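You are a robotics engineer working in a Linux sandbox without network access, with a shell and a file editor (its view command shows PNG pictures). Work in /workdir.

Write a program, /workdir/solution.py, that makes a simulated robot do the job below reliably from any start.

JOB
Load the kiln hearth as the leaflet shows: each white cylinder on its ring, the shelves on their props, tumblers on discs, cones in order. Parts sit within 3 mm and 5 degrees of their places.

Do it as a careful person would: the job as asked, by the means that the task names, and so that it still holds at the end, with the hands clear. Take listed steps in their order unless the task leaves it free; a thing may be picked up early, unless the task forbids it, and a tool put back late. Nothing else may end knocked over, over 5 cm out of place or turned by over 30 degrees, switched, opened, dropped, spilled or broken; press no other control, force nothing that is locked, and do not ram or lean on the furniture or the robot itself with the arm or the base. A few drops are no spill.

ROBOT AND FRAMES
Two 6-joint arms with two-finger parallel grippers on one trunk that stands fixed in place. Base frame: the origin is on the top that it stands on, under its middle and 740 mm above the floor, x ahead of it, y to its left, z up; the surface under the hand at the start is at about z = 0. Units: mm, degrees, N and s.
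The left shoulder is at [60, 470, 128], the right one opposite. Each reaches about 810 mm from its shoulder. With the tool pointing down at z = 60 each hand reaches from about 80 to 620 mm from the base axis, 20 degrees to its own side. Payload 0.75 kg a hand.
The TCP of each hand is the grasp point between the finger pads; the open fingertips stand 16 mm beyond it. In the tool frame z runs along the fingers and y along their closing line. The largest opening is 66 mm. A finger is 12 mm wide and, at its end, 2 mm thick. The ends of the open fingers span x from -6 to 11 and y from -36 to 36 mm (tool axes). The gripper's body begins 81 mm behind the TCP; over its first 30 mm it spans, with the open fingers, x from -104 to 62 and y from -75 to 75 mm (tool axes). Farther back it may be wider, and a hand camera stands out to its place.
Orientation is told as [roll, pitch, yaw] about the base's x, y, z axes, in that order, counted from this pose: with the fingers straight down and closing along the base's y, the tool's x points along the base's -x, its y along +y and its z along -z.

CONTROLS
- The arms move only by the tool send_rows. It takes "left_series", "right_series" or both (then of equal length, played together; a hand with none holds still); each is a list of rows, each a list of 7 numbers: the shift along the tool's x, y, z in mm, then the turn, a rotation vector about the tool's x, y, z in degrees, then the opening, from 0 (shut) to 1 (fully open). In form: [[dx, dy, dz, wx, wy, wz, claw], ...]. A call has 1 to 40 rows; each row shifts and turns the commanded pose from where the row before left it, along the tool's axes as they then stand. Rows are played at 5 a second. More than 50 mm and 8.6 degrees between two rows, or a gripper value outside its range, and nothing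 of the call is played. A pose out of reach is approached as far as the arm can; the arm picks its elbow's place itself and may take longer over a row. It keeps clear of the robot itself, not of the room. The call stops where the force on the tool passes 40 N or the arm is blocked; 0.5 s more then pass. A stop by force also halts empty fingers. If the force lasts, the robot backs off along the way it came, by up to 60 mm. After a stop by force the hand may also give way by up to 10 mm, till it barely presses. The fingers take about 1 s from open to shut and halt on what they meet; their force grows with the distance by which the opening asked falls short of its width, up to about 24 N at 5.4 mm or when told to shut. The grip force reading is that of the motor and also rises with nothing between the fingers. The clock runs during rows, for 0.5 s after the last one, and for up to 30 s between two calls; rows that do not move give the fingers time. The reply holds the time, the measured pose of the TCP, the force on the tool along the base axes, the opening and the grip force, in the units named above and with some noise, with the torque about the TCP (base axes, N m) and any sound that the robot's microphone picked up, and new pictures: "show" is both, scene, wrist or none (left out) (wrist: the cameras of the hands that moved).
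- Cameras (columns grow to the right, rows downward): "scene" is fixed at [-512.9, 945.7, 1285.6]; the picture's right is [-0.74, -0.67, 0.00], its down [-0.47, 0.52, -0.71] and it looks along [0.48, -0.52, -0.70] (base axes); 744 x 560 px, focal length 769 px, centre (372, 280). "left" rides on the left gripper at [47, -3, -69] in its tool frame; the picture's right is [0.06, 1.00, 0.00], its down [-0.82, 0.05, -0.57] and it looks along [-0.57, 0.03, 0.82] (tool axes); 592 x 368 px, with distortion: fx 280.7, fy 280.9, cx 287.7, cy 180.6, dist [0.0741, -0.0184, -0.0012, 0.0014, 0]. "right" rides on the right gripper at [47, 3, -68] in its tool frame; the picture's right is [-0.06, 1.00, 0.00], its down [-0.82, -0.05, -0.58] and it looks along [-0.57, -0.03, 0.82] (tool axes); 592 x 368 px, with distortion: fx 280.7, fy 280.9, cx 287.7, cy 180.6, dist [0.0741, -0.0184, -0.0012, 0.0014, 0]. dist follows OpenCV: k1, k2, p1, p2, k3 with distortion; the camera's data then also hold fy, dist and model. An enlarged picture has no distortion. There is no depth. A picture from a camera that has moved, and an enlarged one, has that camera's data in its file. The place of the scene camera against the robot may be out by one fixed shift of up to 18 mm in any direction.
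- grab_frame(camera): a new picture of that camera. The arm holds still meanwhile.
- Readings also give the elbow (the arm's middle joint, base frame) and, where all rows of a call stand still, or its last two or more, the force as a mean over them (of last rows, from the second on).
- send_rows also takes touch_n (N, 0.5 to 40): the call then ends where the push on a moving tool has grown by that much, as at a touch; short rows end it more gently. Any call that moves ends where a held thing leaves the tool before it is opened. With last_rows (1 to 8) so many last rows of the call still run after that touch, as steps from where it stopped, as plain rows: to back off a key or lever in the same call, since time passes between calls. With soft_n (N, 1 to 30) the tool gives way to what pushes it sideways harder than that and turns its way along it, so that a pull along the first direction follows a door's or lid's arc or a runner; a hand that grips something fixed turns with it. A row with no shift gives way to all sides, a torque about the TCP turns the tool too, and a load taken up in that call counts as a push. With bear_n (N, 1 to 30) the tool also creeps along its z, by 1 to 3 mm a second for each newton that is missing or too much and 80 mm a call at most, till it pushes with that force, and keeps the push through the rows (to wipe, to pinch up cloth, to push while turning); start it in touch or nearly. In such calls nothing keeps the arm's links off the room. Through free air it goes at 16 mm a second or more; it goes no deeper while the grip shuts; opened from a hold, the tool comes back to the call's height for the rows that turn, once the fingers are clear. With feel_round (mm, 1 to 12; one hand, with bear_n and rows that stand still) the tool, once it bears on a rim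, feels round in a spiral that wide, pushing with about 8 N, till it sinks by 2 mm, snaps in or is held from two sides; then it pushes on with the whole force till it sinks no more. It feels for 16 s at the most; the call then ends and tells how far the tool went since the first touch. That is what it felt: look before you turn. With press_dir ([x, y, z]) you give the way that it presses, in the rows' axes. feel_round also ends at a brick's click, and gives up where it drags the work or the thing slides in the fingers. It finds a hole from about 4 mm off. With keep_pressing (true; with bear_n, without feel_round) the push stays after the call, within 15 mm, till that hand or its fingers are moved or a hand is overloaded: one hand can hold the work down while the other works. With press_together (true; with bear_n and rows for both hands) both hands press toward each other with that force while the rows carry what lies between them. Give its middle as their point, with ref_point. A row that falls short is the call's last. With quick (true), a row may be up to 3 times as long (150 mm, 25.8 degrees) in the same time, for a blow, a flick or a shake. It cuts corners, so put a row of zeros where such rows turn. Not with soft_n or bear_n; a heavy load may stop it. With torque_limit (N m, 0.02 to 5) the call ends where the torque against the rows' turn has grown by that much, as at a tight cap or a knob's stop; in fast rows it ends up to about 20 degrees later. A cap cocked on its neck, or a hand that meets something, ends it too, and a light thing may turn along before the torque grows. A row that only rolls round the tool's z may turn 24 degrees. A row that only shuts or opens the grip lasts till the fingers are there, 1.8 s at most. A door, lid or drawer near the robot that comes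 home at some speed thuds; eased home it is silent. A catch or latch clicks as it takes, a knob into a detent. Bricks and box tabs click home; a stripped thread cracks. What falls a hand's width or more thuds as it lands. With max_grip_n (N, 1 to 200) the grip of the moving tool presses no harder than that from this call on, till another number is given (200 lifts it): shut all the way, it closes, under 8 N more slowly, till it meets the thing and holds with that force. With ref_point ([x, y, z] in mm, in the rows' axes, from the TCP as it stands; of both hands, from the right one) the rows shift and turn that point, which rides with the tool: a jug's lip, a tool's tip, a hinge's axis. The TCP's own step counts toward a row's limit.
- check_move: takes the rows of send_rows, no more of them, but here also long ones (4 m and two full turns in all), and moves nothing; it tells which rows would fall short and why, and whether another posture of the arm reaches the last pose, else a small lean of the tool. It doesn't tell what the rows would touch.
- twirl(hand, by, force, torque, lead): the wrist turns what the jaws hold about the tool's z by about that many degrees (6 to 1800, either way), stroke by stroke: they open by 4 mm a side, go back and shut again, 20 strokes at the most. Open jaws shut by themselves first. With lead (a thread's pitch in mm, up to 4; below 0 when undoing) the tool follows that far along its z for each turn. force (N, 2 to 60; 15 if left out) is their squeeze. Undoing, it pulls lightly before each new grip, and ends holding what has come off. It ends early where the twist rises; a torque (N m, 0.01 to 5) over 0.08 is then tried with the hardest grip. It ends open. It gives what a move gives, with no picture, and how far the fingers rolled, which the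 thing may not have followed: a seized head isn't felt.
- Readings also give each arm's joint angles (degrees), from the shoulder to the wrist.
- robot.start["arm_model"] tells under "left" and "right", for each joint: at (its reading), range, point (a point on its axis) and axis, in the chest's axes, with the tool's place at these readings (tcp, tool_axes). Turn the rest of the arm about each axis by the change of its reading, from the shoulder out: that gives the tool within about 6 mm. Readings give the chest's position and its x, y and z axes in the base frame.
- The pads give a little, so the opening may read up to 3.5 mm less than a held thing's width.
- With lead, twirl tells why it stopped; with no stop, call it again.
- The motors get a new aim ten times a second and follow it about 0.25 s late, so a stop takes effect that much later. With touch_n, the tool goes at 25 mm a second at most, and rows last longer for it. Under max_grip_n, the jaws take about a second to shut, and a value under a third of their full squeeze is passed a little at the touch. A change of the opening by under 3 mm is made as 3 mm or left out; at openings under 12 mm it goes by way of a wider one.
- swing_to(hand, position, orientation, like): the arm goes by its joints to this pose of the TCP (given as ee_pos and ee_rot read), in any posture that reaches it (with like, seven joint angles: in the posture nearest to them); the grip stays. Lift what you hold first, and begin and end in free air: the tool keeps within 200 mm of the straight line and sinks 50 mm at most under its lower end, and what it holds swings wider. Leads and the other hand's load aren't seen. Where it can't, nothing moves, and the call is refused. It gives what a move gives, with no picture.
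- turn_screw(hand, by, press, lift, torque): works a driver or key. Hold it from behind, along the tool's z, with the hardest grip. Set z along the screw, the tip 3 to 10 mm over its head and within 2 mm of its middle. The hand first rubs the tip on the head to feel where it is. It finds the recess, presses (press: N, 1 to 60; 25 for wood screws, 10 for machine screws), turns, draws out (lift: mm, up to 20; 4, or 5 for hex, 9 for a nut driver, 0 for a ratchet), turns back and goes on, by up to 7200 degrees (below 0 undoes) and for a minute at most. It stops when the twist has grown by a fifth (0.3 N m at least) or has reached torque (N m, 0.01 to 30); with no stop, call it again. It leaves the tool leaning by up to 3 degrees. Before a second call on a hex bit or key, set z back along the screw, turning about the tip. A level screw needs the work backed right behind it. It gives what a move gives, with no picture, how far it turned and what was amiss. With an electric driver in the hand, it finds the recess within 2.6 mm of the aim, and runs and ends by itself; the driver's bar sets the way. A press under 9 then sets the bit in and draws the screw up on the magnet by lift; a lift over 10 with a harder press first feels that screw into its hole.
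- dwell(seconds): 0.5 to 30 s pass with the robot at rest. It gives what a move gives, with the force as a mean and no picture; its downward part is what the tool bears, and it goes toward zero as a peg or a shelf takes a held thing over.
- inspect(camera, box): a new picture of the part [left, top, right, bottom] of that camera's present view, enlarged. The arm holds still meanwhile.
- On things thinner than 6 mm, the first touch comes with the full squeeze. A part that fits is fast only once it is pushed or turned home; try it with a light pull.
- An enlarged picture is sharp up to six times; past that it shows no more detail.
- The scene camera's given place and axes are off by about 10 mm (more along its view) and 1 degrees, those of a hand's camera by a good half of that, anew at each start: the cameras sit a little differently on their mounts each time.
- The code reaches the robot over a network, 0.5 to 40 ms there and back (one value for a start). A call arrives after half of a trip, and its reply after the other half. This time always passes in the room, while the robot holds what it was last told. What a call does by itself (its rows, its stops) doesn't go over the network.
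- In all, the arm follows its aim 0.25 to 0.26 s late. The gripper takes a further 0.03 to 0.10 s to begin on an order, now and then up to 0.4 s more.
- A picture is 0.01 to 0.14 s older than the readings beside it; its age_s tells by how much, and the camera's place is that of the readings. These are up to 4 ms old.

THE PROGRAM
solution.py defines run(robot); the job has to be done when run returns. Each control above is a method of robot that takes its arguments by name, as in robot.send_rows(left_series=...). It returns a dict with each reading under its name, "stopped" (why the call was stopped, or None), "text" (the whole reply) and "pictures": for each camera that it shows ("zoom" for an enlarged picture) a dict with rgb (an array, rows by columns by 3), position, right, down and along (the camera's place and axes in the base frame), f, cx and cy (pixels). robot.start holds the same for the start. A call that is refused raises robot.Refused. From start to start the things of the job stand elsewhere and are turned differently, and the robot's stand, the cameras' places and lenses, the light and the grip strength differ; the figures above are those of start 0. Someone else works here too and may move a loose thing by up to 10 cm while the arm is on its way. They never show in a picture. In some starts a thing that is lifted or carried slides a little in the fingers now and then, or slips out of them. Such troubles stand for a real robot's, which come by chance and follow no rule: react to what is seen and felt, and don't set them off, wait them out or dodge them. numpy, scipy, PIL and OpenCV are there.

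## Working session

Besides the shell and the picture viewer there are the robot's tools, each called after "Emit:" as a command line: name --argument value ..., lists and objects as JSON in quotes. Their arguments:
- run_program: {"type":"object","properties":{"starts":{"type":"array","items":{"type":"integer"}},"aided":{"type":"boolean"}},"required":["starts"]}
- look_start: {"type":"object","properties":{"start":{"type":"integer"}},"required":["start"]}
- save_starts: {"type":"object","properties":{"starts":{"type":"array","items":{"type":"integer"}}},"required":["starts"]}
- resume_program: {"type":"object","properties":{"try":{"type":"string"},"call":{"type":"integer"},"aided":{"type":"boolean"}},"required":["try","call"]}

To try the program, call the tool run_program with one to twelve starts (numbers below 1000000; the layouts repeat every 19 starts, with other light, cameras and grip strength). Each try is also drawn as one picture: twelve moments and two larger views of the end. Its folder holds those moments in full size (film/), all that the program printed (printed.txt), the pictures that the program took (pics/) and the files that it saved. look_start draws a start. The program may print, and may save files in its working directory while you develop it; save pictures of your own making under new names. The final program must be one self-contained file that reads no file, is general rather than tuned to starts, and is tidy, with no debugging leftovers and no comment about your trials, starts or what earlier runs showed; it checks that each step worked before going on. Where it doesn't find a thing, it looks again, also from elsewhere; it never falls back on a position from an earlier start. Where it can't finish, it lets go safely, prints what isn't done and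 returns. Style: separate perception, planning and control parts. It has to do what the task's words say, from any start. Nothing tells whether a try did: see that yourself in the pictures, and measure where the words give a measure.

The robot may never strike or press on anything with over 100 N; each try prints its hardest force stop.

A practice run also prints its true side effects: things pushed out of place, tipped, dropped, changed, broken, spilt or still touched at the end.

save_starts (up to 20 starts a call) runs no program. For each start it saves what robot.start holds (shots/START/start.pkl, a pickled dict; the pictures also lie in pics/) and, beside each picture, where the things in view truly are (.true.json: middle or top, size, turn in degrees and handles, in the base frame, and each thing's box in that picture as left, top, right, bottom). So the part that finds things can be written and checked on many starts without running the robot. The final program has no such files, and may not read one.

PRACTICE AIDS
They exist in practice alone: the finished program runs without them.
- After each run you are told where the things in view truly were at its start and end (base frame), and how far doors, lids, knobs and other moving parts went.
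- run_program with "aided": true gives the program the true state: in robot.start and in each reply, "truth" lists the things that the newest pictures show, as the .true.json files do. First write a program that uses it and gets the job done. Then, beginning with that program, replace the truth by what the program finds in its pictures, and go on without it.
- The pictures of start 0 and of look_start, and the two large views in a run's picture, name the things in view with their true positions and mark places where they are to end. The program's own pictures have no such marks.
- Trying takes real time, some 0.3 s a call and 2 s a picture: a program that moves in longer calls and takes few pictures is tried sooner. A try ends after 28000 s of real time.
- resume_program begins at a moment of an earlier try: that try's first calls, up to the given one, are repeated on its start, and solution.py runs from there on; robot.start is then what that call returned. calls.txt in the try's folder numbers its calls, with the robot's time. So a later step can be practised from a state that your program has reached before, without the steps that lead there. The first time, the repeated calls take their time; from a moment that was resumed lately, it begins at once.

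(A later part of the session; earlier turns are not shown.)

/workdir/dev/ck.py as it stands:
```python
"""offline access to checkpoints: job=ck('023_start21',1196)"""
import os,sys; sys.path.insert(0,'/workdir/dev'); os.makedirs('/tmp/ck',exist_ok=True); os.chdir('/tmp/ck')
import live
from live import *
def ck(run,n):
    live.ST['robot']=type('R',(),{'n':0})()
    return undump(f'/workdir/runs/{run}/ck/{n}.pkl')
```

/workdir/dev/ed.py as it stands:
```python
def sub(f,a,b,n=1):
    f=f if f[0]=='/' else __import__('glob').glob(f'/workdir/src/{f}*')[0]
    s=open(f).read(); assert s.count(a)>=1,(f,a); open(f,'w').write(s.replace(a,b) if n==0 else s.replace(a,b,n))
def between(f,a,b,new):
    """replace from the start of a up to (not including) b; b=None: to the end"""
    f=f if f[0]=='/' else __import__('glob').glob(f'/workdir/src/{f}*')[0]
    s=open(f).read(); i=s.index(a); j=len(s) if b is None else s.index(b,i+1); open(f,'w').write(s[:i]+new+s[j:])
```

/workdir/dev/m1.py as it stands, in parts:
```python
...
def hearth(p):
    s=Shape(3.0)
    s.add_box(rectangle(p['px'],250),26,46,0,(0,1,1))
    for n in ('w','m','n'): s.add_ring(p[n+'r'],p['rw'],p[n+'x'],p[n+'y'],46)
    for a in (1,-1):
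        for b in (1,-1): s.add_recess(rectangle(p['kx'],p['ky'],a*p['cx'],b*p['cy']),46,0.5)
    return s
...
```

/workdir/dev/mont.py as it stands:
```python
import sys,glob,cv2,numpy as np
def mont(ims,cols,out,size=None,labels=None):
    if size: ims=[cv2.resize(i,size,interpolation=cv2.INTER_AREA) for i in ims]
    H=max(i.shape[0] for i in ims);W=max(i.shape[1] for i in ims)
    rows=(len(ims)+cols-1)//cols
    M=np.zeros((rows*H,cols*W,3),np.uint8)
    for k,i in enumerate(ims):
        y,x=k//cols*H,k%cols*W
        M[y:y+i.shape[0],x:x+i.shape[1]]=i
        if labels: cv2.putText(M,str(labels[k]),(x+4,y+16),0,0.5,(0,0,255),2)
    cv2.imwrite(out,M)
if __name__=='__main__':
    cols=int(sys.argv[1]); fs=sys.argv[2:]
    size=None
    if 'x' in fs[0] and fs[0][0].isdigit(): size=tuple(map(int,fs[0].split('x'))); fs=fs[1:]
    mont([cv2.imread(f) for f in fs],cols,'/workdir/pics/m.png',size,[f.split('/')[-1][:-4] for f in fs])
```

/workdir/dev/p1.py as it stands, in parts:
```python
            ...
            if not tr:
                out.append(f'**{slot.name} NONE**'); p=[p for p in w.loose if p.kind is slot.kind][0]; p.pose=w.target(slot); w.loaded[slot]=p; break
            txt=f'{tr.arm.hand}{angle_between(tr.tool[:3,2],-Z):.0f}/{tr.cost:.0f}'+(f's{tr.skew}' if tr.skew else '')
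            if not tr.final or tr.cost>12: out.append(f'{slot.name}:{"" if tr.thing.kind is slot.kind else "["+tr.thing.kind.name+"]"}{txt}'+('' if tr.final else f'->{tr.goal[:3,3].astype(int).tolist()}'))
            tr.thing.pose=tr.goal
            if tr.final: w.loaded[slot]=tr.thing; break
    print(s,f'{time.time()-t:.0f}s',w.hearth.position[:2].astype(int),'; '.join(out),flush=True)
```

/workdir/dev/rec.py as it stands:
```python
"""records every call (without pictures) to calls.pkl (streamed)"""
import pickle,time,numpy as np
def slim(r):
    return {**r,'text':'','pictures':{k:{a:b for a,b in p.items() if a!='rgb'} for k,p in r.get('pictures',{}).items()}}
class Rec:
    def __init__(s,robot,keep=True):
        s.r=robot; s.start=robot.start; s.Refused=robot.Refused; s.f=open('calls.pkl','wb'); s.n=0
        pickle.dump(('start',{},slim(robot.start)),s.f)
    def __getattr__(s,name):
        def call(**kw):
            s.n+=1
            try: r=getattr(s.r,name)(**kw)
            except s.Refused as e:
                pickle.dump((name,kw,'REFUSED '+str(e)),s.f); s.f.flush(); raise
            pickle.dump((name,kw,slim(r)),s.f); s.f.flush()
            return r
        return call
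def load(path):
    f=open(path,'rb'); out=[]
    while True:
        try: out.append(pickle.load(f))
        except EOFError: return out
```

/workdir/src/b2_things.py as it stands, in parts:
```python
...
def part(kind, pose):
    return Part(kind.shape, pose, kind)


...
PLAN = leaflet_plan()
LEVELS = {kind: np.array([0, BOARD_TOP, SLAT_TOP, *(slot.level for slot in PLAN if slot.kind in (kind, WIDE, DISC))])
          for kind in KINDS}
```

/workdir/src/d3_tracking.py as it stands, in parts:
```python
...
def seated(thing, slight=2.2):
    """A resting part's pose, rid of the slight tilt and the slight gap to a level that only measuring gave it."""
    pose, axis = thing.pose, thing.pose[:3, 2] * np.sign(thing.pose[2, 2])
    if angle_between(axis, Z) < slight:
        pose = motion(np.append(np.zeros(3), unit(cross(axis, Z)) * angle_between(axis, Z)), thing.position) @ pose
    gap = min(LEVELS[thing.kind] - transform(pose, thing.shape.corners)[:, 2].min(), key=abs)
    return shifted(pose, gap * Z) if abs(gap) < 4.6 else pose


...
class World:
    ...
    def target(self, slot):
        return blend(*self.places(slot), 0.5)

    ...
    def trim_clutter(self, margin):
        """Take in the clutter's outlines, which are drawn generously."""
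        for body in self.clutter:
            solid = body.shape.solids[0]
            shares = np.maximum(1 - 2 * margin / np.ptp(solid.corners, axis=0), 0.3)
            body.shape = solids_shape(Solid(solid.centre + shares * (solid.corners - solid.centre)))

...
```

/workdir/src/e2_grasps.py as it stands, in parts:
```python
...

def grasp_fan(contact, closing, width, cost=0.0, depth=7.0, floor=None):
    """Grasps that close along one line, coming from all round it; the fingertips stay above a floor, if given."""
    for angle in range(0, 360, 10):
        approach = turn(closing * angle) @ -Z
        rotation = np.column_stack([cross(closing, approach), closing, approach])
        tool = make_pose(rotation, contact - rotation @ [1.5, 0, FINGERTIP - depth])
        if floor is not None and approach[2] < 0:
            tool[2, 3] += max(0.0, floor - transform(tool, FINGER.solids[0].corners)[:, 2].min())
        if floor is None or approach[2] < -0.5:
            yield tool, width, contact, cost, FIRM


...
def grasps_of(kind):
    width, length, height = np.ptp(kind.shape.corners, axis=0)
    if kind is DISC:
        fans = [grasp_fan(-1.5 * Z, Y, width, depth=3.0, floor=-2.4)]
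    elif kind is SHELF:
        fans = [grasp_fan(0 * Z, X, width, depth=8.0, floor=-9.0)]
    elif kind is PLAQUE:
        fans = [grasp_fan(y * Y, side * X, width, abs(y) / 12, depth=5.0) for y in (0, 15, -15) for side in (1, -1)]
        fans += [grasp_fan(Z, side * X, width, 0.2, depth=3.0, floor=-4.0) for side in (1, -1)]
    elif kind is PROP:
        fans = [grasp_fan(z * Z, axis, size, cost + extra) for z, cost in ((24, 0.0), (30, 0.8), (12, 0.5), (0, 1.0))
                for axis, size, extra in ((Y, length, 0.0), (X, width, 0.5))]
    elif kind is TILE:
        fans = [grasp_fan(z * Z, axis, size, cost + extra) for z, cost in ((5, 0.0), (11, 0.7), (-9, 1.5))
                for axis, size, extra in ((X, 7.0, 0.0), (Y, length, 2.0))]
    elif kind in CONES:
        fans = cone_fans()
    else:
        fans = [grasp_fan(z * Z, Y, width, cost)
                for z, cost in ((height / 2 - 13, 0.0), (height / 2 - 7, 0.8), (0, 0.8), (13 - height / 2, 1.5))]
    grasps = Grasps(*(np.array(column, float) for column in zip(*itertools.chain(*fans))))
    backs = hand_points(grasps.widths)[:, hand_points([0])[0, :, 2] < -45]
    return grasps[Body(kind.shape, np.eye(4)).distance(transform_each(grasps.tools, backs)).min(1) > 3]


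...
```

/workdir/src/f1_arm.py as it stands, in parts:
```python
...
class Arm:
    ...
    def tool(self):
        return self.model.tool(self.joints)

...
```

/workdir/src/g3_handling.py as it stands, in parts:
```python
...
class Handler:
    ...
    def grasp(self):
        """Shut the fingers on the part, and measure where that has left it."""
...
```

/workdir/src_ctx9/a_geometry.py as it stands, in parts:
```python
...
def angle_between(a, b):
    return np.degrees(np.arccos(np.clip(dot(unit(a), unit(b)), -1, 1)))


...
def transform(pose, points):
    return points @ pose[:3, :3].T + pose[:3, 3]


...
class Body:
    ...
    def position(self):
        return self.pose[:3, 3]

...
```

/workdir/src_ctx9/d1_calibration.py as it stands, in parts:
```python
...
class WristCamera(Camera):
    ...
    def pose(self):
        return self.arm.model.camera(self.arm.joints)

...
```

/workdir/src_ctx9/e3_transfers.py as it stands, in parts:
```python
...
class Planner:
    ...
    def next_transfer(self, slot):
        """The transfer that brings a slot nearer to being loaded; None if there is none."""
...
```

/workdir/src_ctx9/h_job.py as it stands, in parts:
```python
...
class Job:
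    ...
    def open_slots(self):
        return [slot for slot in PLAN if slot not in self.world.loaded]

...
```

```bash
cd /workdir; cp -r src src_ctx10; cd dev; python - <<'EOF'
from ed import *
sub('b2','''LEVELS = {kind: np.array([0, BOARD_TOP, SLAT_TOP, *(slot.level for slot in PLAN if slot.kind in (kind, WIDE, DISC))])
          for kind in KINDS}
''','''LEVELS = {kind: np.array([0, BOARD_TOP, SLAT_TOP, *(slot.level for slot in PLAN if slot.kind in (kind, WIDE, DISC))])
          for kind in KINDS}
LEVELS[SHELF] = LEVELS[SHELF][LEVELS[SHELF] != BOARD_TOP]   # on a board, the shelves lie on its slats
''')
sub('d3','''    if angle_between(axis, Z) < slight:
''','''    if angle_between(axis, Z) < (6.0 if thing.kind is SHELF else slight):
''')
sub('e2','''def grasp_fan(contact, closing, width, cost=0.0, depth=7.0, floor=None):
    """Grasps that close along one line, coming from all round it; the fingertips stay above a floor, if given."""
    for angle in range(0, 360, 10):''','''def grasp_fan(contact, closing, width, cost=0.0, depth=7.0, floor=None, step=10):
    """Grasps that close along one line, coming from all round it; the fingertips stay above a floor, if given."""
    for angle in range(0, 360, step):''')
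sub('e2','''        fans = [grasp_fan(0 * Z, X, width, depth=8.0, floor=-9.0)]
''','''        fans = [grasp_fan(y * Y, X, width, cost + abs(y) / 6, depth, floor, 5)
                for depth, floor, cost in ((8.0, -9.0, 0.0), (3.0, -3.4, 3.0)) for y in (0, 12, -12)]
''')
EOF
cat > q2.py <<'EOF'
from ck import *
job=ck('031_start74',633); w=job.world
for t in w.loose:
    if t.kind is SHELF: print(t.position, angle_between(t.pose[:3,2],Z)); t.pose=seated(t); print(t.position)
t0=time.time()
pl=job.planner
for slot in job.open_slots[:2]:
    for k in range(4):
        tr=pl.next_transfer(slot)
        if not tr: print('none'); break
        print(slot.name,tr.thing.kind.name,tr.thing.position,tr.arm.hand,angle_between(tr.tool[:3,2],-Z),tr.cost,tr.final,tr.goal[:3,3],tr.grasp.contacts,tr.grasp.costs,time.time()-t0)
        tr.thing.pose=tr.goal
        if tr.final: w.loaded[slot]=tr.thing; break
EOF
python q2.py; python - <<'EOF'
import sys; sys.path.insert(0,'/workdir/dev')
from lib import *
g=GRASPS[SHELF]; print(len(g.costs))
for i in range(len(g.costs)):
    if g.contacts[i,1]==0: print(g.costs[i], g.tools[i,:3,2], g.tools[i,:3,3], transform(g.tools[i],FINGER.solids[0].corners)[:,2].min())
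EOF
```

```text
[461.92 230.22  17.98] 3.094346871286643
[461.92 230.22  22.  ]
[369.43 226.02  22.  ] 0.0
[369.43 226.02  22.  ]
rear shelf shelf [461.92 230.22  22.  ] left 45.00000000000001 5.444437880821752 True [424.09 -68.47 121.  ] [0. 0. 0.] 0.0 0.2869222164154053
front shelf shelf [369.43 226.02  22.  ] left 25.000000000000064 3.0759128369723285 True [338.22 -63.77 121.  ] [0. 0. 0.] 0.0 0.3363792896270752
108
0.0 [ 0.  0. -1.] [ 0.  -1.5  8. ] -8.0
0.0 [ 0.    0.09 -1.  ] [ 0.   -2.19  7.84] -8.361758427098426
0.0 [ 0.    0.17 -0.98] [ 0.   -2.87  7.62] -8.659878823598852
0.0 [ 0.    0.26 -0.97] [ 0.   -3.52  7.34] -8.892092313273888
0.0 [ 0.    0.34 -0.94] [ 0.   -4.15  7.06] -9.0
0.0 [ 0.    0.42 -0.91] [ 0.   -4.74  6.77] -9.0
0.0 [ 0.    0.5  -0.87] [ 0.   -5.3   6.36] -9.0
0.0 [ 0.    0.57 -0.82] [ 0.   -5.82  5.83] -9.0
0.0 [ 0.    0.64 -0.77] [ 0.   -6.29  5.19] -9.0
0.0 [ 0.    0.71 -0.71] [ 0.   -6.72  4.6 ] -8.838834764831844
0.0 [ 0.   -0.57 -0.82] [0.   3.36 7.55] -9.0
0.0 [ 0.   -0.5  -0.87] [0.   2.7  7.86] -9.0
0.0 [ 0.   -0.42 -0.91] [0.   2.02 8.04] -9.0
0.0 [ 0.   -0.34 -0.94] [0.   1.33 8.09] -9.0
0.0 [ 0.   -0.26 -0.97] [0.   0.62 8.12] -8.89209231327389
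0.0 [ 0.   -0.17 -0.98] [ 0.   -0.09  8.14] -8.65987882359885
0.0 [ 0.   -0.09 -1.  ] [ 0.  -0.8  8.1] -8.361758427098426
3.0 [ 0.  0. -1.] [ 0.  -1.5 13. ] -3.0
3.0 [ 0.    0.09 -1.  ] [ 0.   -2.63 12.82] -3.3807849366396976
3.0 [ 0.    0.17 -0.98] [ 0.   -3.73 12.88] -3.4000000000000004
3.0 [ 0.    0.26 -0.97] [ 0.   -4.81 12.83] -3.4000000000000004
3.0 [ 0.    0.34 -0.94] [ 0.   -5.86 12.66] -3.4000000000000004
3.0 [ 0.    0.42 -0.91] [ 0.   -6.85 12.37] -3.4000000000000004
3.0 [ 0.    0.5  -0.87] [ 0.   -7.8  11.96] -3.4000000000000004
3.0 [ 0.    0.57 -0.82] [ 0.   -8.69 11.43] -3.4000000000000004
3.0 [ 0.    0.64 -0.77] [ 0.   -9.51 10.79] -3.4000000000000004
3.0 [ 0.    0.71 -0.71] [  0.   -10.25  10.04] -3.4000000000000004
3.0 [ 0.    0.77 -0.64] [  0.   -10.92   9.18] -3.4000000000000004
3.0 [ 0.   -0.64 -0.77] [ 0.    7.21 12.71] -3.4000000000000004
3.0 [ 0.   -0.57 -0.82] [ 0.    6.23 13.15] -3.4000000000000004
3.0 [ 0.   -0.5  -0.87] [ 0.    5.2  13.46] -3.4000000000000004
3.0 [ 0.   -0.42 -0.91] [ 0.    4.13 13.64] -3.4000000000000004
3.0 [ 0.   -0.34 -0.94] [ 0.    3.04 13.69] -3.4000000000000004
3.0 [ 0.   -0.26 -0.97] [ 0.    1.92 13.61] -3.4000000000000004
3.0 [ 0.   -0.17 -0.98] [ 0.    0.78 13.4 ] -3.4000000000000004
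3.0 [ 0.   -0.09 -1.  ] [ 0.   -0.36 13.08] -3.3807849366396976
```

```bash
cd /workdir/dev; (timeout 560 python p1.py 0 1 2 3 4 5 6 7 8 9 > /tmp/pa.txt 2>&1 &  timeout 560 python p1.py 10 11 12 13 14 15 16 17 18 > /tmp/pb.txt 2>&1; wait); cat /tmp/pa.txt /tmp/pb.txt | cut -c1-600
```

```text
0 6s [371  50] front left prop:L10/17->[270, 360, 22]
1 7s [ 292 -113] front right prop:L10/11->[200, 110, 46]; yellow cone:R0/38->[378, -545, 12]; yellow cone:R43/19
2 2s [368  36] plaque:R20/13->[340, -200, 16]
3 3s [364 -68] plaque:R14/21s-14
4 3s [358 -75] 
5 9s [350  26] narrow cylinder:R15/18->[160, -250, 18]; front left prop:L9/17->[150, 230, 13]; plaque:R17/30s-14->[270, -200, 16]; purple cone:R30/10->[172, -322, 3]; purple cone:R19/39->[339, -394, 12]; purple cone:R43/19
6 2s [368  45] 
7 3s [368 -70] 
8 2s [354  35] plaque:R12/19s-7->[320, -310, 16]
9 3s [354 -54] 
Traceback (most recent call last):
  File "/workdir/dev/p1.py", line 13, in <module>
    w,arms=world_of(s); pl=Planner(w,arms); out=[]; t=time.time()
           ~~~~~~~~^^^
  File "/workdir/dev/p1.py", line 5, in world_of
    F=pickle.load(open(f'/workdir/data/found{s}.pkl','rb')); S=pickle.load(open(f'/workdir/data/s{s}.pkl','rb'))
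                  ~~~~^^^^^^^^^^^^^^^^^^^^^^^^^^^^^^^^^^^^
FileNotFoundError: [Errno 2] No such file or directory: '/workdir/data/found10.pkl'
```

```bash
cd /workdir; cat dev/live.py; ls runs | tail -60 | tr '\n' ' '; du -sh runs; df -h /workdir | tail -1
```

```text
"""dev hooks for live runs: log, snap, checkpoint, resume"""
import lib,os,io,traceback,resource
from lib import *
from rec import Rec
G=vars(lib); ST={'n':0,'robot':None,'base':0,'t':0}
OUT=open('log.txt','a')
def now():
    return ST['base']+ST['robot'].n
def log(*a):
    print(f"[{now()}]",*a,file=OUT,flush=True)
os.makedirs('snap',exist_ok=True)
def snap(name,views,bodies,others=()):
    for i,v in enumerate(views):
        cv2.imwrite(f'snap/{now():04d}_{name}{i}.jpg',draw(v,bodies,others),[1,80])
    nm={id(v):k for k,v in statics().items()}
    pk=lambda B:[(nm.get(id(b.shape)) or [s.corners for s in b.shape.solids],b.pose) for b in B]
    pickle.dump(dict(views=[{**pack0(v),'rgb':cv2.imencode('.jpg',v.rgb,[1,96,cv2.IMWRITE_JPEG_SAMPLING_FACTOR,cv2.IMWRITE_JPEG_SAMPLING_FACTOR_444])[1]} for v in views],bodies=pk(bodies),others=pk(others)),open(f'snap/{now():04d}_{name}.pkl','wb'))
def pack0(v): return dict(f=v.focal,cx=v.centre[0]+.5,cy=v.centre[1]+.5,pose=v.pose,blk=[([s.corners for s in b.shape.solids],b.pose) for b in v.blockers])
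def statics():
    d={}
    for k,v in G.items():
        if isinstance(v,(Shape,Kind,Body)): d[k]=v
    for i,s in enumerate(PLAN): d[f'slot{i}']=s
    for k in KINDS: d['shape '+k.name]=k.shape
    for k,v in BOARDS.items(): d[f'board{k}']=v
    d['robot']=ST['robot']
    return d
def dump(o,path):
    ids={id(v):k for k,v in statics().items()}
    class P(pickle.Pickler):
        def persistent_id(s,x): return ids.get(id(x))
    with open(path,'wb') as f: P(f).dump(o)
def undump(path):
    d=statics()
    class U(pickle.Unpickler):
        def persistent_load(s,k): return d[k]
    return U(open(path,'rb')).load()
def checkpoint(job):
    if now()>ST.get('cap',2100) or len(job.planner.failures)>12: raise RuntimeError('dev cap')
    os.makedirs('ck',exist_ok=True); dump(job,f'ck/{now()}.pkl'); a=job.cell.arms
    log(f"CHECKPOINT t={max(x.reply['time_s'] for x in a):.0f} cpu={time.process_time():.0f} mem={resource.getrusage(0).ru_maxrss//1000}")
def probe(h,goal,label):
    if not ST.get('probe'): return
    m=h.arm.model; t0=h.arm.tool; V=h.look_over_load(goal); t=part(h.thing.kind,h.thing.pose); top=transform(goal,Z*t.shape.corners[:,2].max())
    out=[]
    for lean in (0.05,3):
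        f=register(V[:1],[t],top,(3,3,3,lean,lean,2),2.5,h.others); out+=[twist_between(nearest_symmetry(t.kind,goal,t.pose),f.shift@t.pose,top),f'{f.support:.2f}']
    log('   PROBE',label,'top',*out,'tool',twist_between(goal@h.grip,t0)[:3],h.arm.force); snap(label,V,[Body(t.shape,f.shift@t.pose)],h.others); h.arm.model=m
TR=open('trace.pkl','ab')
def trace(arm,trail,ways,free):
    pickle.dump(dict(n=now(),side=arm.side,start=trail[0],goal=trail[-1],rows=len(trail)-3,way=ways[-1],sag=arm.sag,band=arm.band,end=arm.joints,free=free,hold=arm.holding,t=arm.reply['time_s']),TR); TR.flush()
G.update(trace=trace,probe=probe,log=log,snap=snap,checkpoint=checkpoint)
def begin(robot):
    r=Rec(robot,ST.get("keep",False)); ST['robot']=r
    if robot.start['time_s']>1:
        resume=[l.strip() for l in open('/workdir/resume.txt') if l.split('/')[-3].split('_')[1]==os.getcwd().split('/')[-1].split('_')[1]][-1]; log('RESUME',resume)
        ST['base']=int(os.path.basename(resume)[:-4]); return undump(resume)
    return Job(r)
010_start16 011_start16 012_start0 013_start1 013_start2 013_start3 013_start4 013_start5 013_start6 014_start10 014_start11 014_start12 014_start13 014_start14 014_start15 014_start16 014_start17 014_start18 014_start7 014_start8 014_start9 015_start16 015_start6 016_start16 017_start16 018_start16 019_start16 020_start16 021_start16 022_start5 023_start21 023_start24 023_start31 023_start35 024_start2 025_start24 026_start24 027_start39 027_start40 027_start43 027_start50 028_start57 028_start58 028_start62 028_start69 029_start60 029_start61 029_start63 029_start64 029_start67 030_start65 030_start66 030_start68 030_start70 030_start71 031_start72 031_start74 031_start75 031_start77 031_start81 11G	runs
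/dev/vda        252G   13G   69G  16% /
```

```bash
cd /workdir/dev; cat > p2.py <<'EOF'
"""plan whole job from the first checkpoint of runs"""
from ck import *
import glob
for run in sys.argv[1:]:
  try:
    n=min(int(os.path.basename(f)[:-4]) for f in glob.glob(f'/workdir/runs/{run}/ck/*.pkl'))
    job=ck(run,n); w=job.world; pl=job.planner; out=[]; t=time.time()
    for p in w.parts: p.shape=p.kind.shape; p.pose=seated(p)
    for slot in PLAN:
        if not any(p.kind is slot.kind for p in w.loose):
            out.append(f'(no {slot.name})'); p=part(slot.kind,w.target(slot)); w.parts.append(p); w.loaded[slot]=p; continue
        for k in range(6):
            for q in range(4):
                tr=pl.next_transfer(slot)
                if tr: break
                w.trim_clutter(6.); out.append('trim')
            if not tr:
                out.append(f'**{slot.name} NONE**'); p=[p for p in w.loose if p.kind is slot.kind][0]; p.pose=w.target(slot); w.loaded[slot]=p; break
            txt=f'{tr.arm.hand[0]}{angle_between(tr.tool[:3,2],-Z):.0f}/{tr.cost:.0f}'+(f's{tr.skew}' if tr.skew else '')
            if not tr.final or tr.cost>12 or slot.kind is SHELF: out.append(f'{slot.name}:{"" if tr.thing.kind is slot.kind else "["+tr.thing.kind.name+"]"}{txt}'+('' if tr.final else f'->{tr.goal[:3,3].astype(int).tolist()}'))
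            tr.thing.pose=tr.goal
            if tr.final: w.loaded[slot]=tr.thing; break
    print(run,int(run.split('start')[1])%19,f'{time.time()-t:.0f}s',w.hearth.position[:2].astype(int),'; '.join(out),flush=True)
  except Exception as e: print(run,'ERR',repr(e))
EOF
cd /workdir/runs; A=$(ls -d 02[7-9]* | tr '\n' ' '); B=$(ls -d 03* 014_start1[1,2,3,4,5,6,8] 023* | tr '\n' ' '); cd ../dev; (timeout 560 python p2.py $A > /tmp/pa.txt 2>&1 &  timeout 560 python p2.py $B > /tmp/pb.txt 2>&1; wait); cat /tmp/pa.txt /tmp/pb.txt | cut -c1-420
```

```text
027_start39 1 4s [ 294 -114] front right prop:l10/10->[210, 100, 46]; rear shelf:l40/5; front shelf:l25/4
027_start40 2 2s [370  38] rear shelf:l15/2; front shelf:l5/1; plaque:r20/13->[340, -190, 16]
027_start43 5 8s [350  26] narrow cylinder:r9/19->[160, -250, 18]; front left prop:l10/17->[150, 230, 13]; rear shelf:l15/2; front shelf:l5/1; plaque:r17/30s-14->[270, -200, 16]; purple cone:r30/10->[172, -322, 3]; purple cone:r21/40->[339, -394, 12]; purple cone:r43/19
027_start50 12 4s [353  12] rear shelf:l20/2; trim; front shelf:l10/2; plaque:r21/15s-7; yellow cone:r11/38->[314, -394, 12]; yellow cone:r43/18
028_start57 0 6s [371  52] front left prop:l10/17->[160, 230, 13]; rear shelf:l15/2; front shelf:l5/1; yellow cone:r30/13->[160, -20, 30]
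028_start58 1 7s [ 294 -114] front right prop:l10/10->[210, 100, 46]; rear shelf:l40/5; front shelf:l25/3; right disc:r40/13; yellow cone:r0/38->[379, -546, 12]; yellow cone:r43/19
028_start62 5 8s [351  26] narrow cylinder:r10/19->[160, -250, 18]; front left prop:l9/17->[150, 230, 13]; rear shelf:l15/2; front shelf:l5/1; plaque:r17/30s-14->[270, -200, 16]; purple cone:r30/10->[177, -341, 3]; purple cone:r30/52->[311, -394, 12]; purple cone:r43/19
028_start69 12 3s [353   9] rear shelf:l20/2; front shelf:l10/1; plaque:r20/27; yellow cone:r11/38->[345, -397, 12]; yellow cone:r43/18
029_start60 3 4s [364 -66] rear shelf:l35/5; front shelf:l25/3; plaque:r14/21s-14
029_start61 4 5s [357 -76] wide cylinder:r51/26->[160, -160, 28]; rear shelf:l45/6; front shelf:l25/3
029_start63 6 2s [369  45] rear shelf:l15/2; front shelf:l5/1
029_start64 7 3s [368 -68] rear shelf:l40/5; front shelf:l25/3
029_start67 10 5s [358  88] rear shelf:l5/1; front shelf:l5/1; left disc:r17/18->[160, -10, 4]; yellow cone:r50/49->[428, -346, 12]; yellow cone:r43/20
014_start11 ERR ValueError('min() iterable argument is empty')
014_start12 ERR ValueError('min() iterable argument is empty')
014_start13 ERR ValueError('min() iterable argument is empty')
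014_start14 ERR ValueError('min() iterable argument is empty')
014_start15 ERR ValueError('min() iterable argument is empty')
014_start16 ERR ValueError('min() iterable argument is empty')
014_start18 ERR ValueError('min() iterable argument is empty')
023_start21 2 7s [369  38] rear shelf:l15/2; front shelf:l5/1; trim; trim; trim; trim; **right disc NONE**; plaque:r10/13->[280, -200, 16]
023_start24 5 8s [350  25] narrow cylinder:r9/18->[160, -250, 18]; front left prop:l10/17->[150, 230, 13]; rear shelf:l15/2; front shelf:l5/1; plaque:r17/29s-14->[270, -200, 16]; purple cone:r30/10->[173, -322, 3]; purple cone:r20/41->[339, -395, 12]; purple cone:r43/20
023_start31 12 3s [352  11] rear shelf:l20/2; front shelf:l10/1; plaque:r21/15s-7; yellow cone:r1/39->[314, -395, 12]; yellow cone:r43/18
023_start35 16 2s [376  38] rear shelf:l15/2; front shelf:l5/1
030_start65 8 2s [357  35] rear shelf:l15/2; front shelf:l0/1; plaque:r7/18s-7->[320, -310, 16]
030_start66 9 3s [354 -53] rear shelf:l35/4; front shelf:l20/2
030_start68 11 4s [358 -84] front right prop:l10/11->[250, 140, 46]; rear shelf:l40/5; front shelf:l25/3
030_start70 13 6s [376 -69] rear right prop:l10/11->[280, 150, 46]; front right prop:l10/11->[260, 140, 46]; rear shelf:l35/4; front shelf:l25/3
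030_start71 14 2s [368  34] rear shelf:l15/2; front shelf:l5/1; plaque:r23/14->[280, -200, 16]
031_start72 15 2s [338  44] rear shelf:l10/1; front shelf:l0/1
031_start74 17 6s [381 -66] front right prop:l10/10->[200, 60, 37]; rear shelf:l45/8; front shelf:l25/3; purple cone:r0/40->[345, -494, 12]; purple cone:r43/21
031_start75 18 6s [379  38] trim; trim; trim; rear shelf:l15/2; front shelf:l5/1
031_start77 1 8s [ 293 -114] front right prop:l10/10->[210, 130, 46]; rear shelf:l40/5; front shelf:l25/3; yellow cone:r9/38->[379, -546, 12]; yellow cone:r43/19
031_start81 5 10s [352  25] narrow cylinder:r10/18->[170, -260, 18]; front left prop:l10/17->[150, 230, 13]; rear shelf:l15/2; front shelf:l5/1; plaque:r17/29s-14->[280, -200, 16]; purple cone:r30/10->[178, -342, 3]; purple cone:r31/51->[312, -395, 12]; purple cone:r43/19
```

```bash
cd /workdir; cat src/a_geometry.py src/b1_robot.py
```

```text
"""Load the kiln hearth as the leaflet shows.

Sections: geometry, models of the things and of the robot, perception, planning, control, the job.
Lengths are in mm and angles in degrees. A pose is a 4 x 4 matrix; a twist is a shift followed by a
rotation vector, both along the base axes.
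"""
import contextlib
import copy
import itertools
from collections import Counter
from dataclasses import dataclass, replace
from functools import cached_property

import cv2
import numpy as np
from scipy.cluster.hierarchy import fcluster, linkage
from scipy.optimize import least_squares
from scipy.spatial import ConvexHull
from scipy.spatial.transform import Rotation

# ======================================================================================================
# Geometry
# ======================================================================================================

X, Y, Z = np.eye(3)
NEXT, PREVIOUS = np.array([[1, 2, 0], [2, 0, 1]])


def unit(v):
    v = np.asarray(v, float)
    return v / np.maximum(np.sqrt(dot(v, v)), 1e-12)[..., None]


def cross(a, b):
    return a.take(NEXT, -1) * b.take(PREVIOUS, -1) - a.take(PREVIOUS, -1) * b.take(NEXT, -1)


def dot(a, b):
    return np.einsum("...i,...i->...", a, b)


def turn(rotation_vector):
    return cv2.Rodrigues(np.radians(np.asarray(rotation_vector, float)))[0]


def turn_vector(matrix):
    return Rotation.from_matrix(matrix).as_rotvec(degrees=True)


def angle_between(a, b):
    return np.degrees(np.arccos(np.clip(dot(unit(a), unit(b)), -1, 1)))


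def make_pose(rotation=np.eye(3), position=(0, 0, 0)):
    pose = np.eye(4)
    pose[:3, :3], pose[:3, 3] = rotation, position
    return pose


def flat_pose(x, y, z, yaw=0.0):
    return make_pose(turn(Z * yaw), (x, y, z))


def yaw_of(pose):
    return np.degrees(np.arctan2(pose[1, 0] - pose[0, 1], pose[0, 0] + pose[1, 1]))


def inverse(pose):
    return make_pose(pose[:3, :3].T, -pose[:3, :3].T @ pose[:3, 3])


def transform(pose, points):
    return points @ pose[:3, :3].T + pose[:3, 3]


def transform_each(poses, points):
    return points @ np.swapaxes(poses[:, :3, :3], 1, 2) + poses[:, None, :3, 3]


def shifted(poses, shift):
    poses = poses.copy()
    poses[..., :3, 3] += shift
    return poses


def motion(twist, pivot):
    """The rigid motion that turns about the pivot and shifts it by the twist."""
    rotation = turn(twist[3:])
    return make_pose(rotation, pivot + twist[:3] - rotation @ pivot)


def twist_between(start, end, pivot=None):
    """The twist about the pivot (the start's origin if none) that takes one pose to the other."""
    pivot = start[:3, 3] if pivot is None else pivot
    change = end @ inverse(start)
    return np.concatenate([transform(change, pivot) - pivot, turn_vector(change[:3, :3])])


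def blend(start, end, share):
    return motion(twist_between(start, end) * share, start[:3, 3]) @ start


def straight_line(start, end, spacing=8.0):
    steps = int(np.linalg.norm(twist_between(start, end) * [1, 1, 1, 3, 3, 3]) / spacing) + 1
    return np.array([blend(start, end, share) for share in np.linspace(0, 1, steps + 1)])


def rectangle(size_x, size_y, x=0.0, y=0.0):
    return np.array([[1, -1], [1, 1], [-1, 1], [-1, -1]]) * [size_x / 2, size_y / 2] + [x, y]


def polygon(radius, corners, x=0.0, y=0.0):
    angles = np.arange(corners) * 2 * np.pi / corners
    return np.column_stack([np.cos(angles), np.sin(angles)]) * radius + [x, y]


def at_height(outline, z):
    return np.column_stack([outline, np.full(len(outline), float(z))])


def along(start, end, spacing):
    count = max(2, int(round(np.linalg.norm(end - start) / spacing)))
    return start + np.outer((np.arange(count) + 0.5) / count, end - start)


class Solid:
    """A convex solid, as its corners and its faces' planes."""

    def __init__(self, corners):
        hull = ConvexHull(corners)
        self.corners = np.asarray(corners, float)[hull.vertices]
        self.planes = np.unique(hull.equations.round(5) + 0.0, axis=0)
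        self.triangles = np.asarray(corners, float)[hull.simplices]
        self.centre = (self.corners.min(0) + self.corners.max(0)) / 2
        self.radius = np.linalg.norm(self.corners - self.centre, axis=1).max()

    def distance(self, points):
        return (points @ self.planes[:, :3].T + self.planes[:, 3]).max(-1)

    def blocks(self, points, eye, margin):
        """Which points the solid, grown by the margin, hides from the eye."""
        rays = eye - points
        near = np.linalg.norm(cross(unit(rays), self.centre - points), axis=1) < self.radius + 2 * abs(margin)
        hidden = np.zeros(len(points), bool)
        if near.any():
            outside = points[near] @ self.planes[:, :3].T + self.planes[:, 3] - margin
            rate = rays[near] @ self.planes[:, :3].T
            crossing = -outside / np.where(np.abs(rate) < 1e-9, 1e-9, rate)
            enter = np.where(rate <= -1e-9, crossing, 0).max(1)
            leave = np.where(rate > -1e-9, crossing, 1).min(1)
            hidden[near] = np.maximum(enter, 0) < np.minimum(leave, 1)
        return hidden

    @cached_property
    def surface(self):
        """Points spread over the surface, closer together on small solids."""
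        points, spacing = [], max(3.5, self.radius / 6)
        for a, b, c in self.triangles:
            steps = int(np.ceil(max(map(np.linalg.norm, (b - a, c - a, c - b))) / spacing * 2))
            i, j = np.triu_indices(steps + 1)
            points.append(a + np.outer(i / steps, b - a) + np.outer(1 - j / steps, c - a))
        points = np.vstack(points)
        _, first = np.unique(np.floor(points / spacing), axis=0, return_index=True)
        return np.vstack([self.corners, points[first]])


def block(low, high):
    return Solid(np.array(list(itertools.product(*zip(low, high))), float))


class Shape:
    """A thing's model: convex solids, and samples of the edges that a camera can see on it.

    A sample has a core point, a tangent, the normals of the two faces that meet there, the width by which the
    edge is chamfered or rounded, a weight, a mark and, where it is known, the direction towards its brighter side.
    """

    LEFT, RIGHT, INSIDE, ROUND = 1, -1, 2, 3

    def __init__(self, spacing=2.5):
        self.spacing = spacing
        self.solids = []
        self.samples = np.zeros((0, 18))

    def add_edge(self, core, tangent, face_a, face_b, radius=0.0, weight=1.0, bright=(0, 0, 0), mark=0):
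        columns = [np.broadcast_to(v, core.shape) for v in (core, tangent, face_a, face_b, bright)]
        columns += [np.full((len(core), 1), float(v)) for v in (radius, weight, mark)]
        self.samples = np.vstack([self.samples, np.hstack(columns)])
        return self

    def add_prism(self, bottom, top, chamfers=0.0, weights=(0.5, 1.0, 1.0), mark=0):
        """A solid between two outlines; the chamfers and weights are those of its bottom, side and top edges."""
        self.solids.append(Solid(np.vstack([bottom, top])))
        axis = unit(cross(top[1] - top[0], top[2] - top[1]))
        walls = unit(cross(np.roll(bottom, -1, 0) - bottom, top - bottom))
        for i, wall in enumerate(walls):
            j = (i + 1) % len(walls)
            edges = ((bottom[i], bottom[j], -axis), (bottom[j], top[j], walls[j]), (top[i], top[j], axis))
            for (start, end, face), radius, weight in zip(edges, np.broadcast_to(chamfers, 3), weights):
                if weight:
                    inward = (wall + face) / (1 + wall @ face)
                    core = along(start, end, self.spacing) - radius * inward
                    self.add_edge(core, unit(end - start), wall, face, radius, weight, mark=mark)
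        return self

    def add_box(self, outline, low, high, *edges):
        return self.add_prism(at_height(outline, low), at_height(outline, high), *edges)

    def circle(self, radius, x, y, z):
        outward = at_height(polygon(1, int(2 * np.pi * radius / self.spacing)), 0)
        return outward * radius + [x, y, z], cross(Z, outward), outward

    def add_ring(self, radius, width, x, y, z):
        """A dark ring drawn on a level face."""
        for side in (1, -1):
            core, tangent, outward = self.circle(radius + side * width / 2, x, y, z)
            self.add_edge(core, tangent, Z, Z, bright=side * outward)
        return self

    def add_recess(self, outline, z, weight):
        """The mouth of a recess in a level face."""
        corners = at_height(outline, z)
        for start, end in zip(corners, np.roll(corners, -1, 0)):
            tangent = unit(end - start)
            self.add_edge(along(start, end, self.spacing), tangent, Z, Z, 0, weight, cross(tangent, Z))
        return self

    @cached_property
    def corners(self):
        return np.vstack([solid.corners for solid in self.solids])

    @cached_property
    def bounds(self):
        """The centre and radius of a ball that holds the shape."""
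        centre = (self.corners.min(0) + self.corners.max(0)) / 2
        return centre, np.linalg.norm(self.corners - centre, axis=1).max()

    def thinned(self, count):
        """The same shape with at most so many edge samples."""
        thin = copy.copy(self)
        thin.samples = self.samples[np.unique(np.linspace(0, len(self.samples) - 1, count).astype(int))]
        return thin

    def edges_seen_from(self, eye):
        """The samples as seen from one or many eyes in the shape's frame; those that face away have no weight.

        A chamfer that shows has two edges, which lie by its split on either side of its point.
        """
        core, tangent, face_a, face_b, bright = (self.samples[:, i:i + 3] for i in range(0, 15, 3))
        radius, weight, is_round = self.samples[:, 15:16], self.samples[:, 16], self.samples[:, 17] == self.ROUND
        sight, middle = unit(eye[..., None, :] - core), unit(face_a + face_b)
        a, b = dot(face_a, sight), dot(face_b, sight)
        crease = (a > 0) & (b > 0)
        split = radius * (face_a - face_b) / 2 * ((dot(middle, sight) > 0) & ~is_round)[..., None]
        bulge = np.where((a > b)[..., None], radius * face_a - split, radius * face_b + split)
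        if is_round.any():
            across = unit(cross(np.broadcast_to(tangent, sight.shape), sight))
            outward = across * np.sign(dot(across, middle))[..., None]
            bulge = np.where(is_round[:, None], radius * unit(crease[..., None] * middle + 0.5 * outward), bulge)
        showing = np.where(crease, np.where(is_round, np.minimum(0.5 / (radius[:, 0] + 1e-6), 1), 1.0), np.clip(np.maximum(a, b) / 0.06, 0, 1))
        return core + bulge, tangent, bright, split, weight * showing


class Cylinder(Shape):
    """An upright cylinder about the origin with chamfers; or, if its wall and floor are given, a rounded cup."""

    def __init__(self, radius, height, foot, lip, wall=0.0, floor=0.0):
        super().__init__()
        self.radius, self.bore, self.top = radius, radius - wall, height / 2
        self.solids = [Solid(np.vstack([at_height(polygon(radius, 20), z) for z in (-self.top, self.top)]))]
        rim = self.ROUND if wall else 0
        core, tangent, outward = self.circle(radius - foot, 0, 0, foot - self.top)
        self.add_edge(core, tangent, outward, -Z, foot, 0.7, mark=rim)
        core, tangent, outward = self.circle(radius - lip, 0, 0, self.top - lip)
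        self.add_edge(core, tangent, outward, Z, lip, mark=rim)
        for mark in (self.LEFT, self.RIGHT):
            self.add_edge(along(Z * (foot - self.top), Z * (self.top - lip), self.spacing), Z, Z, Z, mark=mark)
        if wall:
            core, tangent, outward = self.circle(self.bore + lip, 0, 0, self.top - lip)
            self.add_edge(core, tangent, -outward, Z, lip, mark=rim)
            core, tangent, outward = self.circle(self.bore, 0, 0, floor - self.top)
            self.add_edge(core, tangent, -outward, Z, weight=0.7, mark=self.INSIDE)

    def edges_seen_from(self, eye):
        points, *directions, weight = super().edges_seen_from(eye)
        core, mark, eye = self.samples[:, :3], self.samples[:, 17], eye[..., None, :]
        radial = unit(eye * [1, 1, 0])
        cosine = np.minimum(self.radius / np.maximum(dot(radial, eye), 1e-6), 1)[..., None]
        sides = core + self.radius * (cosine * radial + mark[:, None] * np.sqrt(1 - cosine ** 2) * cross(Z, radial))
        at_mouth = core + (eye - core) * ((self.top - core[:, 2]) / np.maximum(eye[..., 2] - core[:, 2], 1))[..., None]
        through_mouth = np.linalg.norm(at_mouth[..., :2], axis=-1) < self.bore - 0.7
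        weight = np.where(mark == self.INSIDE, weight * through_mouth, weight)
        is_side = np.abs(mark) == 1
        slant = np.clip(5 * (dot(radial, eye) - self.radius) / np.linalg.norm(eye, axis=-1), 0, 1)
        return np.where(is_side[:, None], sides, points), *directions, np.where(is_side, slant, weight)


@dataclass(eq=False)
class Body:
    """A shape at a pose."""
    shape: Shape
    pose: np.ndarray

    @property
    def position(self):
        return self.pose[:3, 3]

    @property
    def corners(self):
        return transform(self.pose, self.shape.corners)

    def hides(self, points, eye, margin):
        centre, radius = self.shape.bounds
        centre, middle = transform(self.pose, centre), points.mean(0) if len(points) else eye
        nearest = eye + (middle - eye) * np.clip((centre - eye) @ (middle - eye) / (dot(middle - eye, middle - eye) + 1), 0, 1)
        if np.linalg.norm(centre - nearest) > radius + np.abs(points - middle).max(initial=0) * 1.8 + 2 * abs(margin):
            return np.zeros(len(points), bool)
        local = inverse(self.pose)
        points, eye = transform(local, points), transform(local, eye)
        return np.any([solid.blocks(points, eye, margin) for solid in self.shape.solids], axis=0)

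    def distance(self, points):
        points = transform(inverse(self.pose), points)
        return np.min([solid.distance(points) for solid in self.shape.solids], axis=0)


# ======================================================================================================
# Models: the robot
# ======================================================================================================

SIDES = {"left": 1, "right": -1}
WIDEST = 66.0          # the gripper's largest opening
FINGERTIP = 16.0       # how far the fingertips stand beyond the TCP
PADS = 9.0 * Z         # where the pads usually touch a part, in the tool's frame
WRIST = 200.0          # from the wrist's centre to the TCP
UPPER_ARM, FOREARM, ELBOW_CRANK = np.hypot(60, 300), 300.0, np.degrees(np.arctan2(60, 300))
JOINT_STEPS = np.array([[0, 0, 0], [0, 0, 0], [60, 0, 300], [200, 0, 0], [100, 0, 0], [105, 0, 0]], float)
JOINT_AXES = (2, 1, 1, 0, 1, 0)
FLANGE = make_pose(turn(Y * 90), X * 95)
USABLE_JOINTS = np.array([[-58, -85, 26, -115, 14, -165], [75.5, 64, 165, 115, 118, 165]], float)
CAMERA_PLACE = np.array([47.0, -2.8, -68.5])   # the left hand's camera in its tool's frame, as drawn
PARKS = np.array([[waist, lean, bend, 0, 105, 0] for lean, bend in ((-45, 115), (-25, 95)) for waist in (0, 20, -20, 40)], float)


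def shoulder(side):
    return np.array([60.0, 470.0 * side, 128.0])


def axis_turns(axis, angles):
    """Poses that turn about a coordinate axis."""
    i, j = (axis + 1) % 3, (axis + 2) % 3
    poses = np.tile(np.eye(4), (*np.shape(angles), 1, 1))
    poses[..., i, i] = poses[..., j, j] = np.cos(np.radians(angles))
    poses[..., j, i] = np.sin(np.radians(angles))
    poses[..., i, j] = -poses[..., j, i]
    return poses


def joint_signs(side):
    return np.array([-side, 1, 1, -side, 1, -side])


def link_frames(side, joints):
    """The poses of the six links and of the tool, for one or many rows of joint angles."""
    angles = joints * joint_signs(side) - [0, 0, 90, 0, 0, 0]
    frames = [make_pose(position=shoulder(side))]
    for index, (axis, step) in enumerate(zip(JOINT_AXES, JOINT_STEPS)):
        link = axis_turns(axis, angles[..., index])
        link[..., :3, 3] = step
        frames.append(frames[-1] @ link)
    return np.stack([*frames[1:], frames[-1] @ FLANGE], axis=-3)


def solve_joints(side, tools):
    """The joint angles, elbow up and wrist bent down, for one or many tool poses; NaN where out of reach."""
    x, y, z = np.moveaxis(tools[..., :3, 3] - WRIST * tools[..., :3, 2] - shoulder(side), -1, 0)
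    cosine = (x * x + y * y + z * z - UPPER_ARM ** 2 - FOREARM ** 2) / (2 * UPPER_ARM * FOREARM)
    bend = np.arccos(np.where(np.abs(cosine) < 1, cosine, np.nan))
    lean = np.arctan2(np.hypot(x, y), z) - np.arctan2(FOREARM * np.sin(bend), UPPER_ARM + FOREARM * cosine)
    waist, lean, bend = np.degrees([np.arctan2(y, x), lean, bend])
    forearm = axis_turns(2, waist) @ axis_turns(1, lean + bend - 90)
    wrist = np.swapaxes(forearm[..., :3, :3], -1, -2) @ tools[..., :3, :3] @ FLANGE[:3, :3].T
    twist, pitch, roll = np.degrees([np.arctan2(wrist[..., 1, 0], -wrist[..., 2, 0]),
                                     np.arccos(np.clip(wrist[..., 0, 0], -1, 1)),
                                     np.arctan2(wrist[..., 0, 1], wrist[..., 0, 2])])
    return np.stack([waist, lean - ELBOW_CRANK, bend + ELBOW_CRANK, twist, pitch, roll], -1) * joint_signs(side)


def joint_room(joints):
    """The least angle that any joint has left within its usable range; negative outside of it."""
    room = np.minimum(joints - USABLE_JOINTS[0], USABLE_JOINTS[1] - joints).min(-1)
    return np.nan_to_num(room, nan=-90.0)


class ArmModel:
    """Where an arm's tool and camera truly are, given the angles that its motors read.

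    The errors are: six joint offsets, six joint sags, the base's twist and the camera mount's twist.
    """

    SPREAD = np.array([3] * 6 + [0.01, 0.5, 0.5, 0.5, 0.5, 0.01] + [4, 4, 3, 0.5, 0.5, 0.5] + [5] * 3 + [0.7] * 3)

    def __init__(self, side, mount, errors=np.zeros(24)):
        self.side, self.given_mount, self.errors = side, mount, errors
        self.base = motion(errors[12:18], shoulder(side) * [1, 1, 0])
        self.mount = mount @ motion(errors[18:], np.zeros(3))

    def moved(self, shift):
        """The same model with a correction in the base frame."""
        model = copy.copy(self)
        model.base = shift @ self.base
        return model

    def offsets(self, joints):
        frames = link_frames(self.side, joints)
        axes = np.stack([frames[..., i, :3, axis] for i, axis in enumerate(JOINT_AXES)], -2)
        weight = frames[..., 6:, :3, 3] - 110 * frames[..., 6:, :3, 2]
        levers = cross(weight - frames[..., :6, :3, 3], -Z)
        return self.errors[:6] + self.errors[6:12] * dot(axes, levers) * joint_signs(self.side) / 400

    def frames(self, joints):
        return self.base @ link_frames(self.side, joints + self.offsets(joints))

    def tool(self, joints):
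        return self.frames(joints)[..., 6, :, :]

    def camera(self, joints):
        return self.tool(joints) @ self.mount

    def rough_joints(self, tools):
        return solve_joints(self.side, inverse(self.base) @ tools) - self.errors[:6]

    def joints(self, tools):
        true = solve_joints(self.side, inverse(self.base) @ tools)
        return true - self.offsets(true - self.offsets(true))


def solids_shape(*solids):
    shape = Shape()
    shape.solids = list(solids)
    return shape


def finger_section(z, x_from, x_to, inner, outer):
    return [[x, y, z] for x in (x_from, x_to) for y in (inner, outer)]


FINGER = solids_shape(
    Solid(finger_section(16, -3, 6, 0, 2.5) + finger_section(-8, -14, 17, 1, 13)),
    Solid(finger_section(-8, -14, 17, 1, 13) + finger_section(-50, -34, 38, 3, 31)),
    block((-36, -8, -81), (40, 31, -50)))
OTHER_FINGER = solids_shape(*(Solid(solid.corners * [1, -1, 1]) for solid in FINGER.solids))
PALM = solids_shape(block((-42, -76, -112), (42, 76, -80)), block((38, -16, -92), (66, 16, -60)),
                    block((-106, -26, -158), (-40, 26, -100)), block((-45, -32, -170), (30, 32, -110)))
LINKS = {1: solids_shape(block((-24, -36, 110), (24, 36, 325)), block((0, -48, 272), (88, 48, 328))),
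         2: solids_shape(block((-25, -48, -24), (70, 48, 24)), block((70, -24, -20), (205, 24, 20))),
         3: solids_shape(block((-5, -40, -26), (125, 40, 26))),
         4: solids_shape(block((-20, -36, -30), (75, 36, 62)))}
PEDESTAL = solids_shape(Solid(np.vstack([at_height(polygon(112, 16), z) for z in (0, 22)])),
                        Solid(np.vstack([at_height(polygon(78, 16), z) for z in (0, 82)])),
                        Solid(np.vstack([at_height(polygon(60, 12), z) for z in (0, 170)])),
                        block((-200, -55, 0), (0, 55, 72)))
MAST = solids_shape(Solid(np.vstack([at_height(polygon(48, 16), z) for z in (0, 40)])),
                    Solid(np.vstack([at_height(polygon(38, 12), z) for z in (0, 110)])),
                    Solid(np.vstack([at_height(polygon(26, 8), 80), at_height(polygon(26, 8, -160), 520)])),
                    block((-190, -70, 500), (-40, 70, 780)))
STAND = [Body(PEDESTAL, make_pose(position=shoulder(side) * [1, 1, 0])) for side in SIDES.values()]
STAND.append(Body(MAST, np.eye(4)))
GUARD = solids_shape(*(Solid(np.vstack([at_height(polygon(radius, 16), z) for z in (0, top)]))
                       for radius, top in ((112, 80), (92, 200))))
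GUARDS = [Body(GUARD, body.pose) for body in STAND[:2]]   # the arms refuse to take a hand nearer to a shoulder


def finger_bodies(tool, opening):
    return [Body(FINGER, tool @ make_pose(position=Y * opening / 2)),
            Body(OTHER_FINGER, tool @ make_pose(position=-Y * opening / 2))]


def arm_bodies(frames, opening):
    """An arm's links, palm and fingers."""
    links = [Body(shape, frames[..., index, :, :]) for index, shape in LINKS.items()]
    return [*links, Body(PALM, frames[..., 6, :, :]), *finger_bodies(frames[..., 6, :, :], opening)]
```

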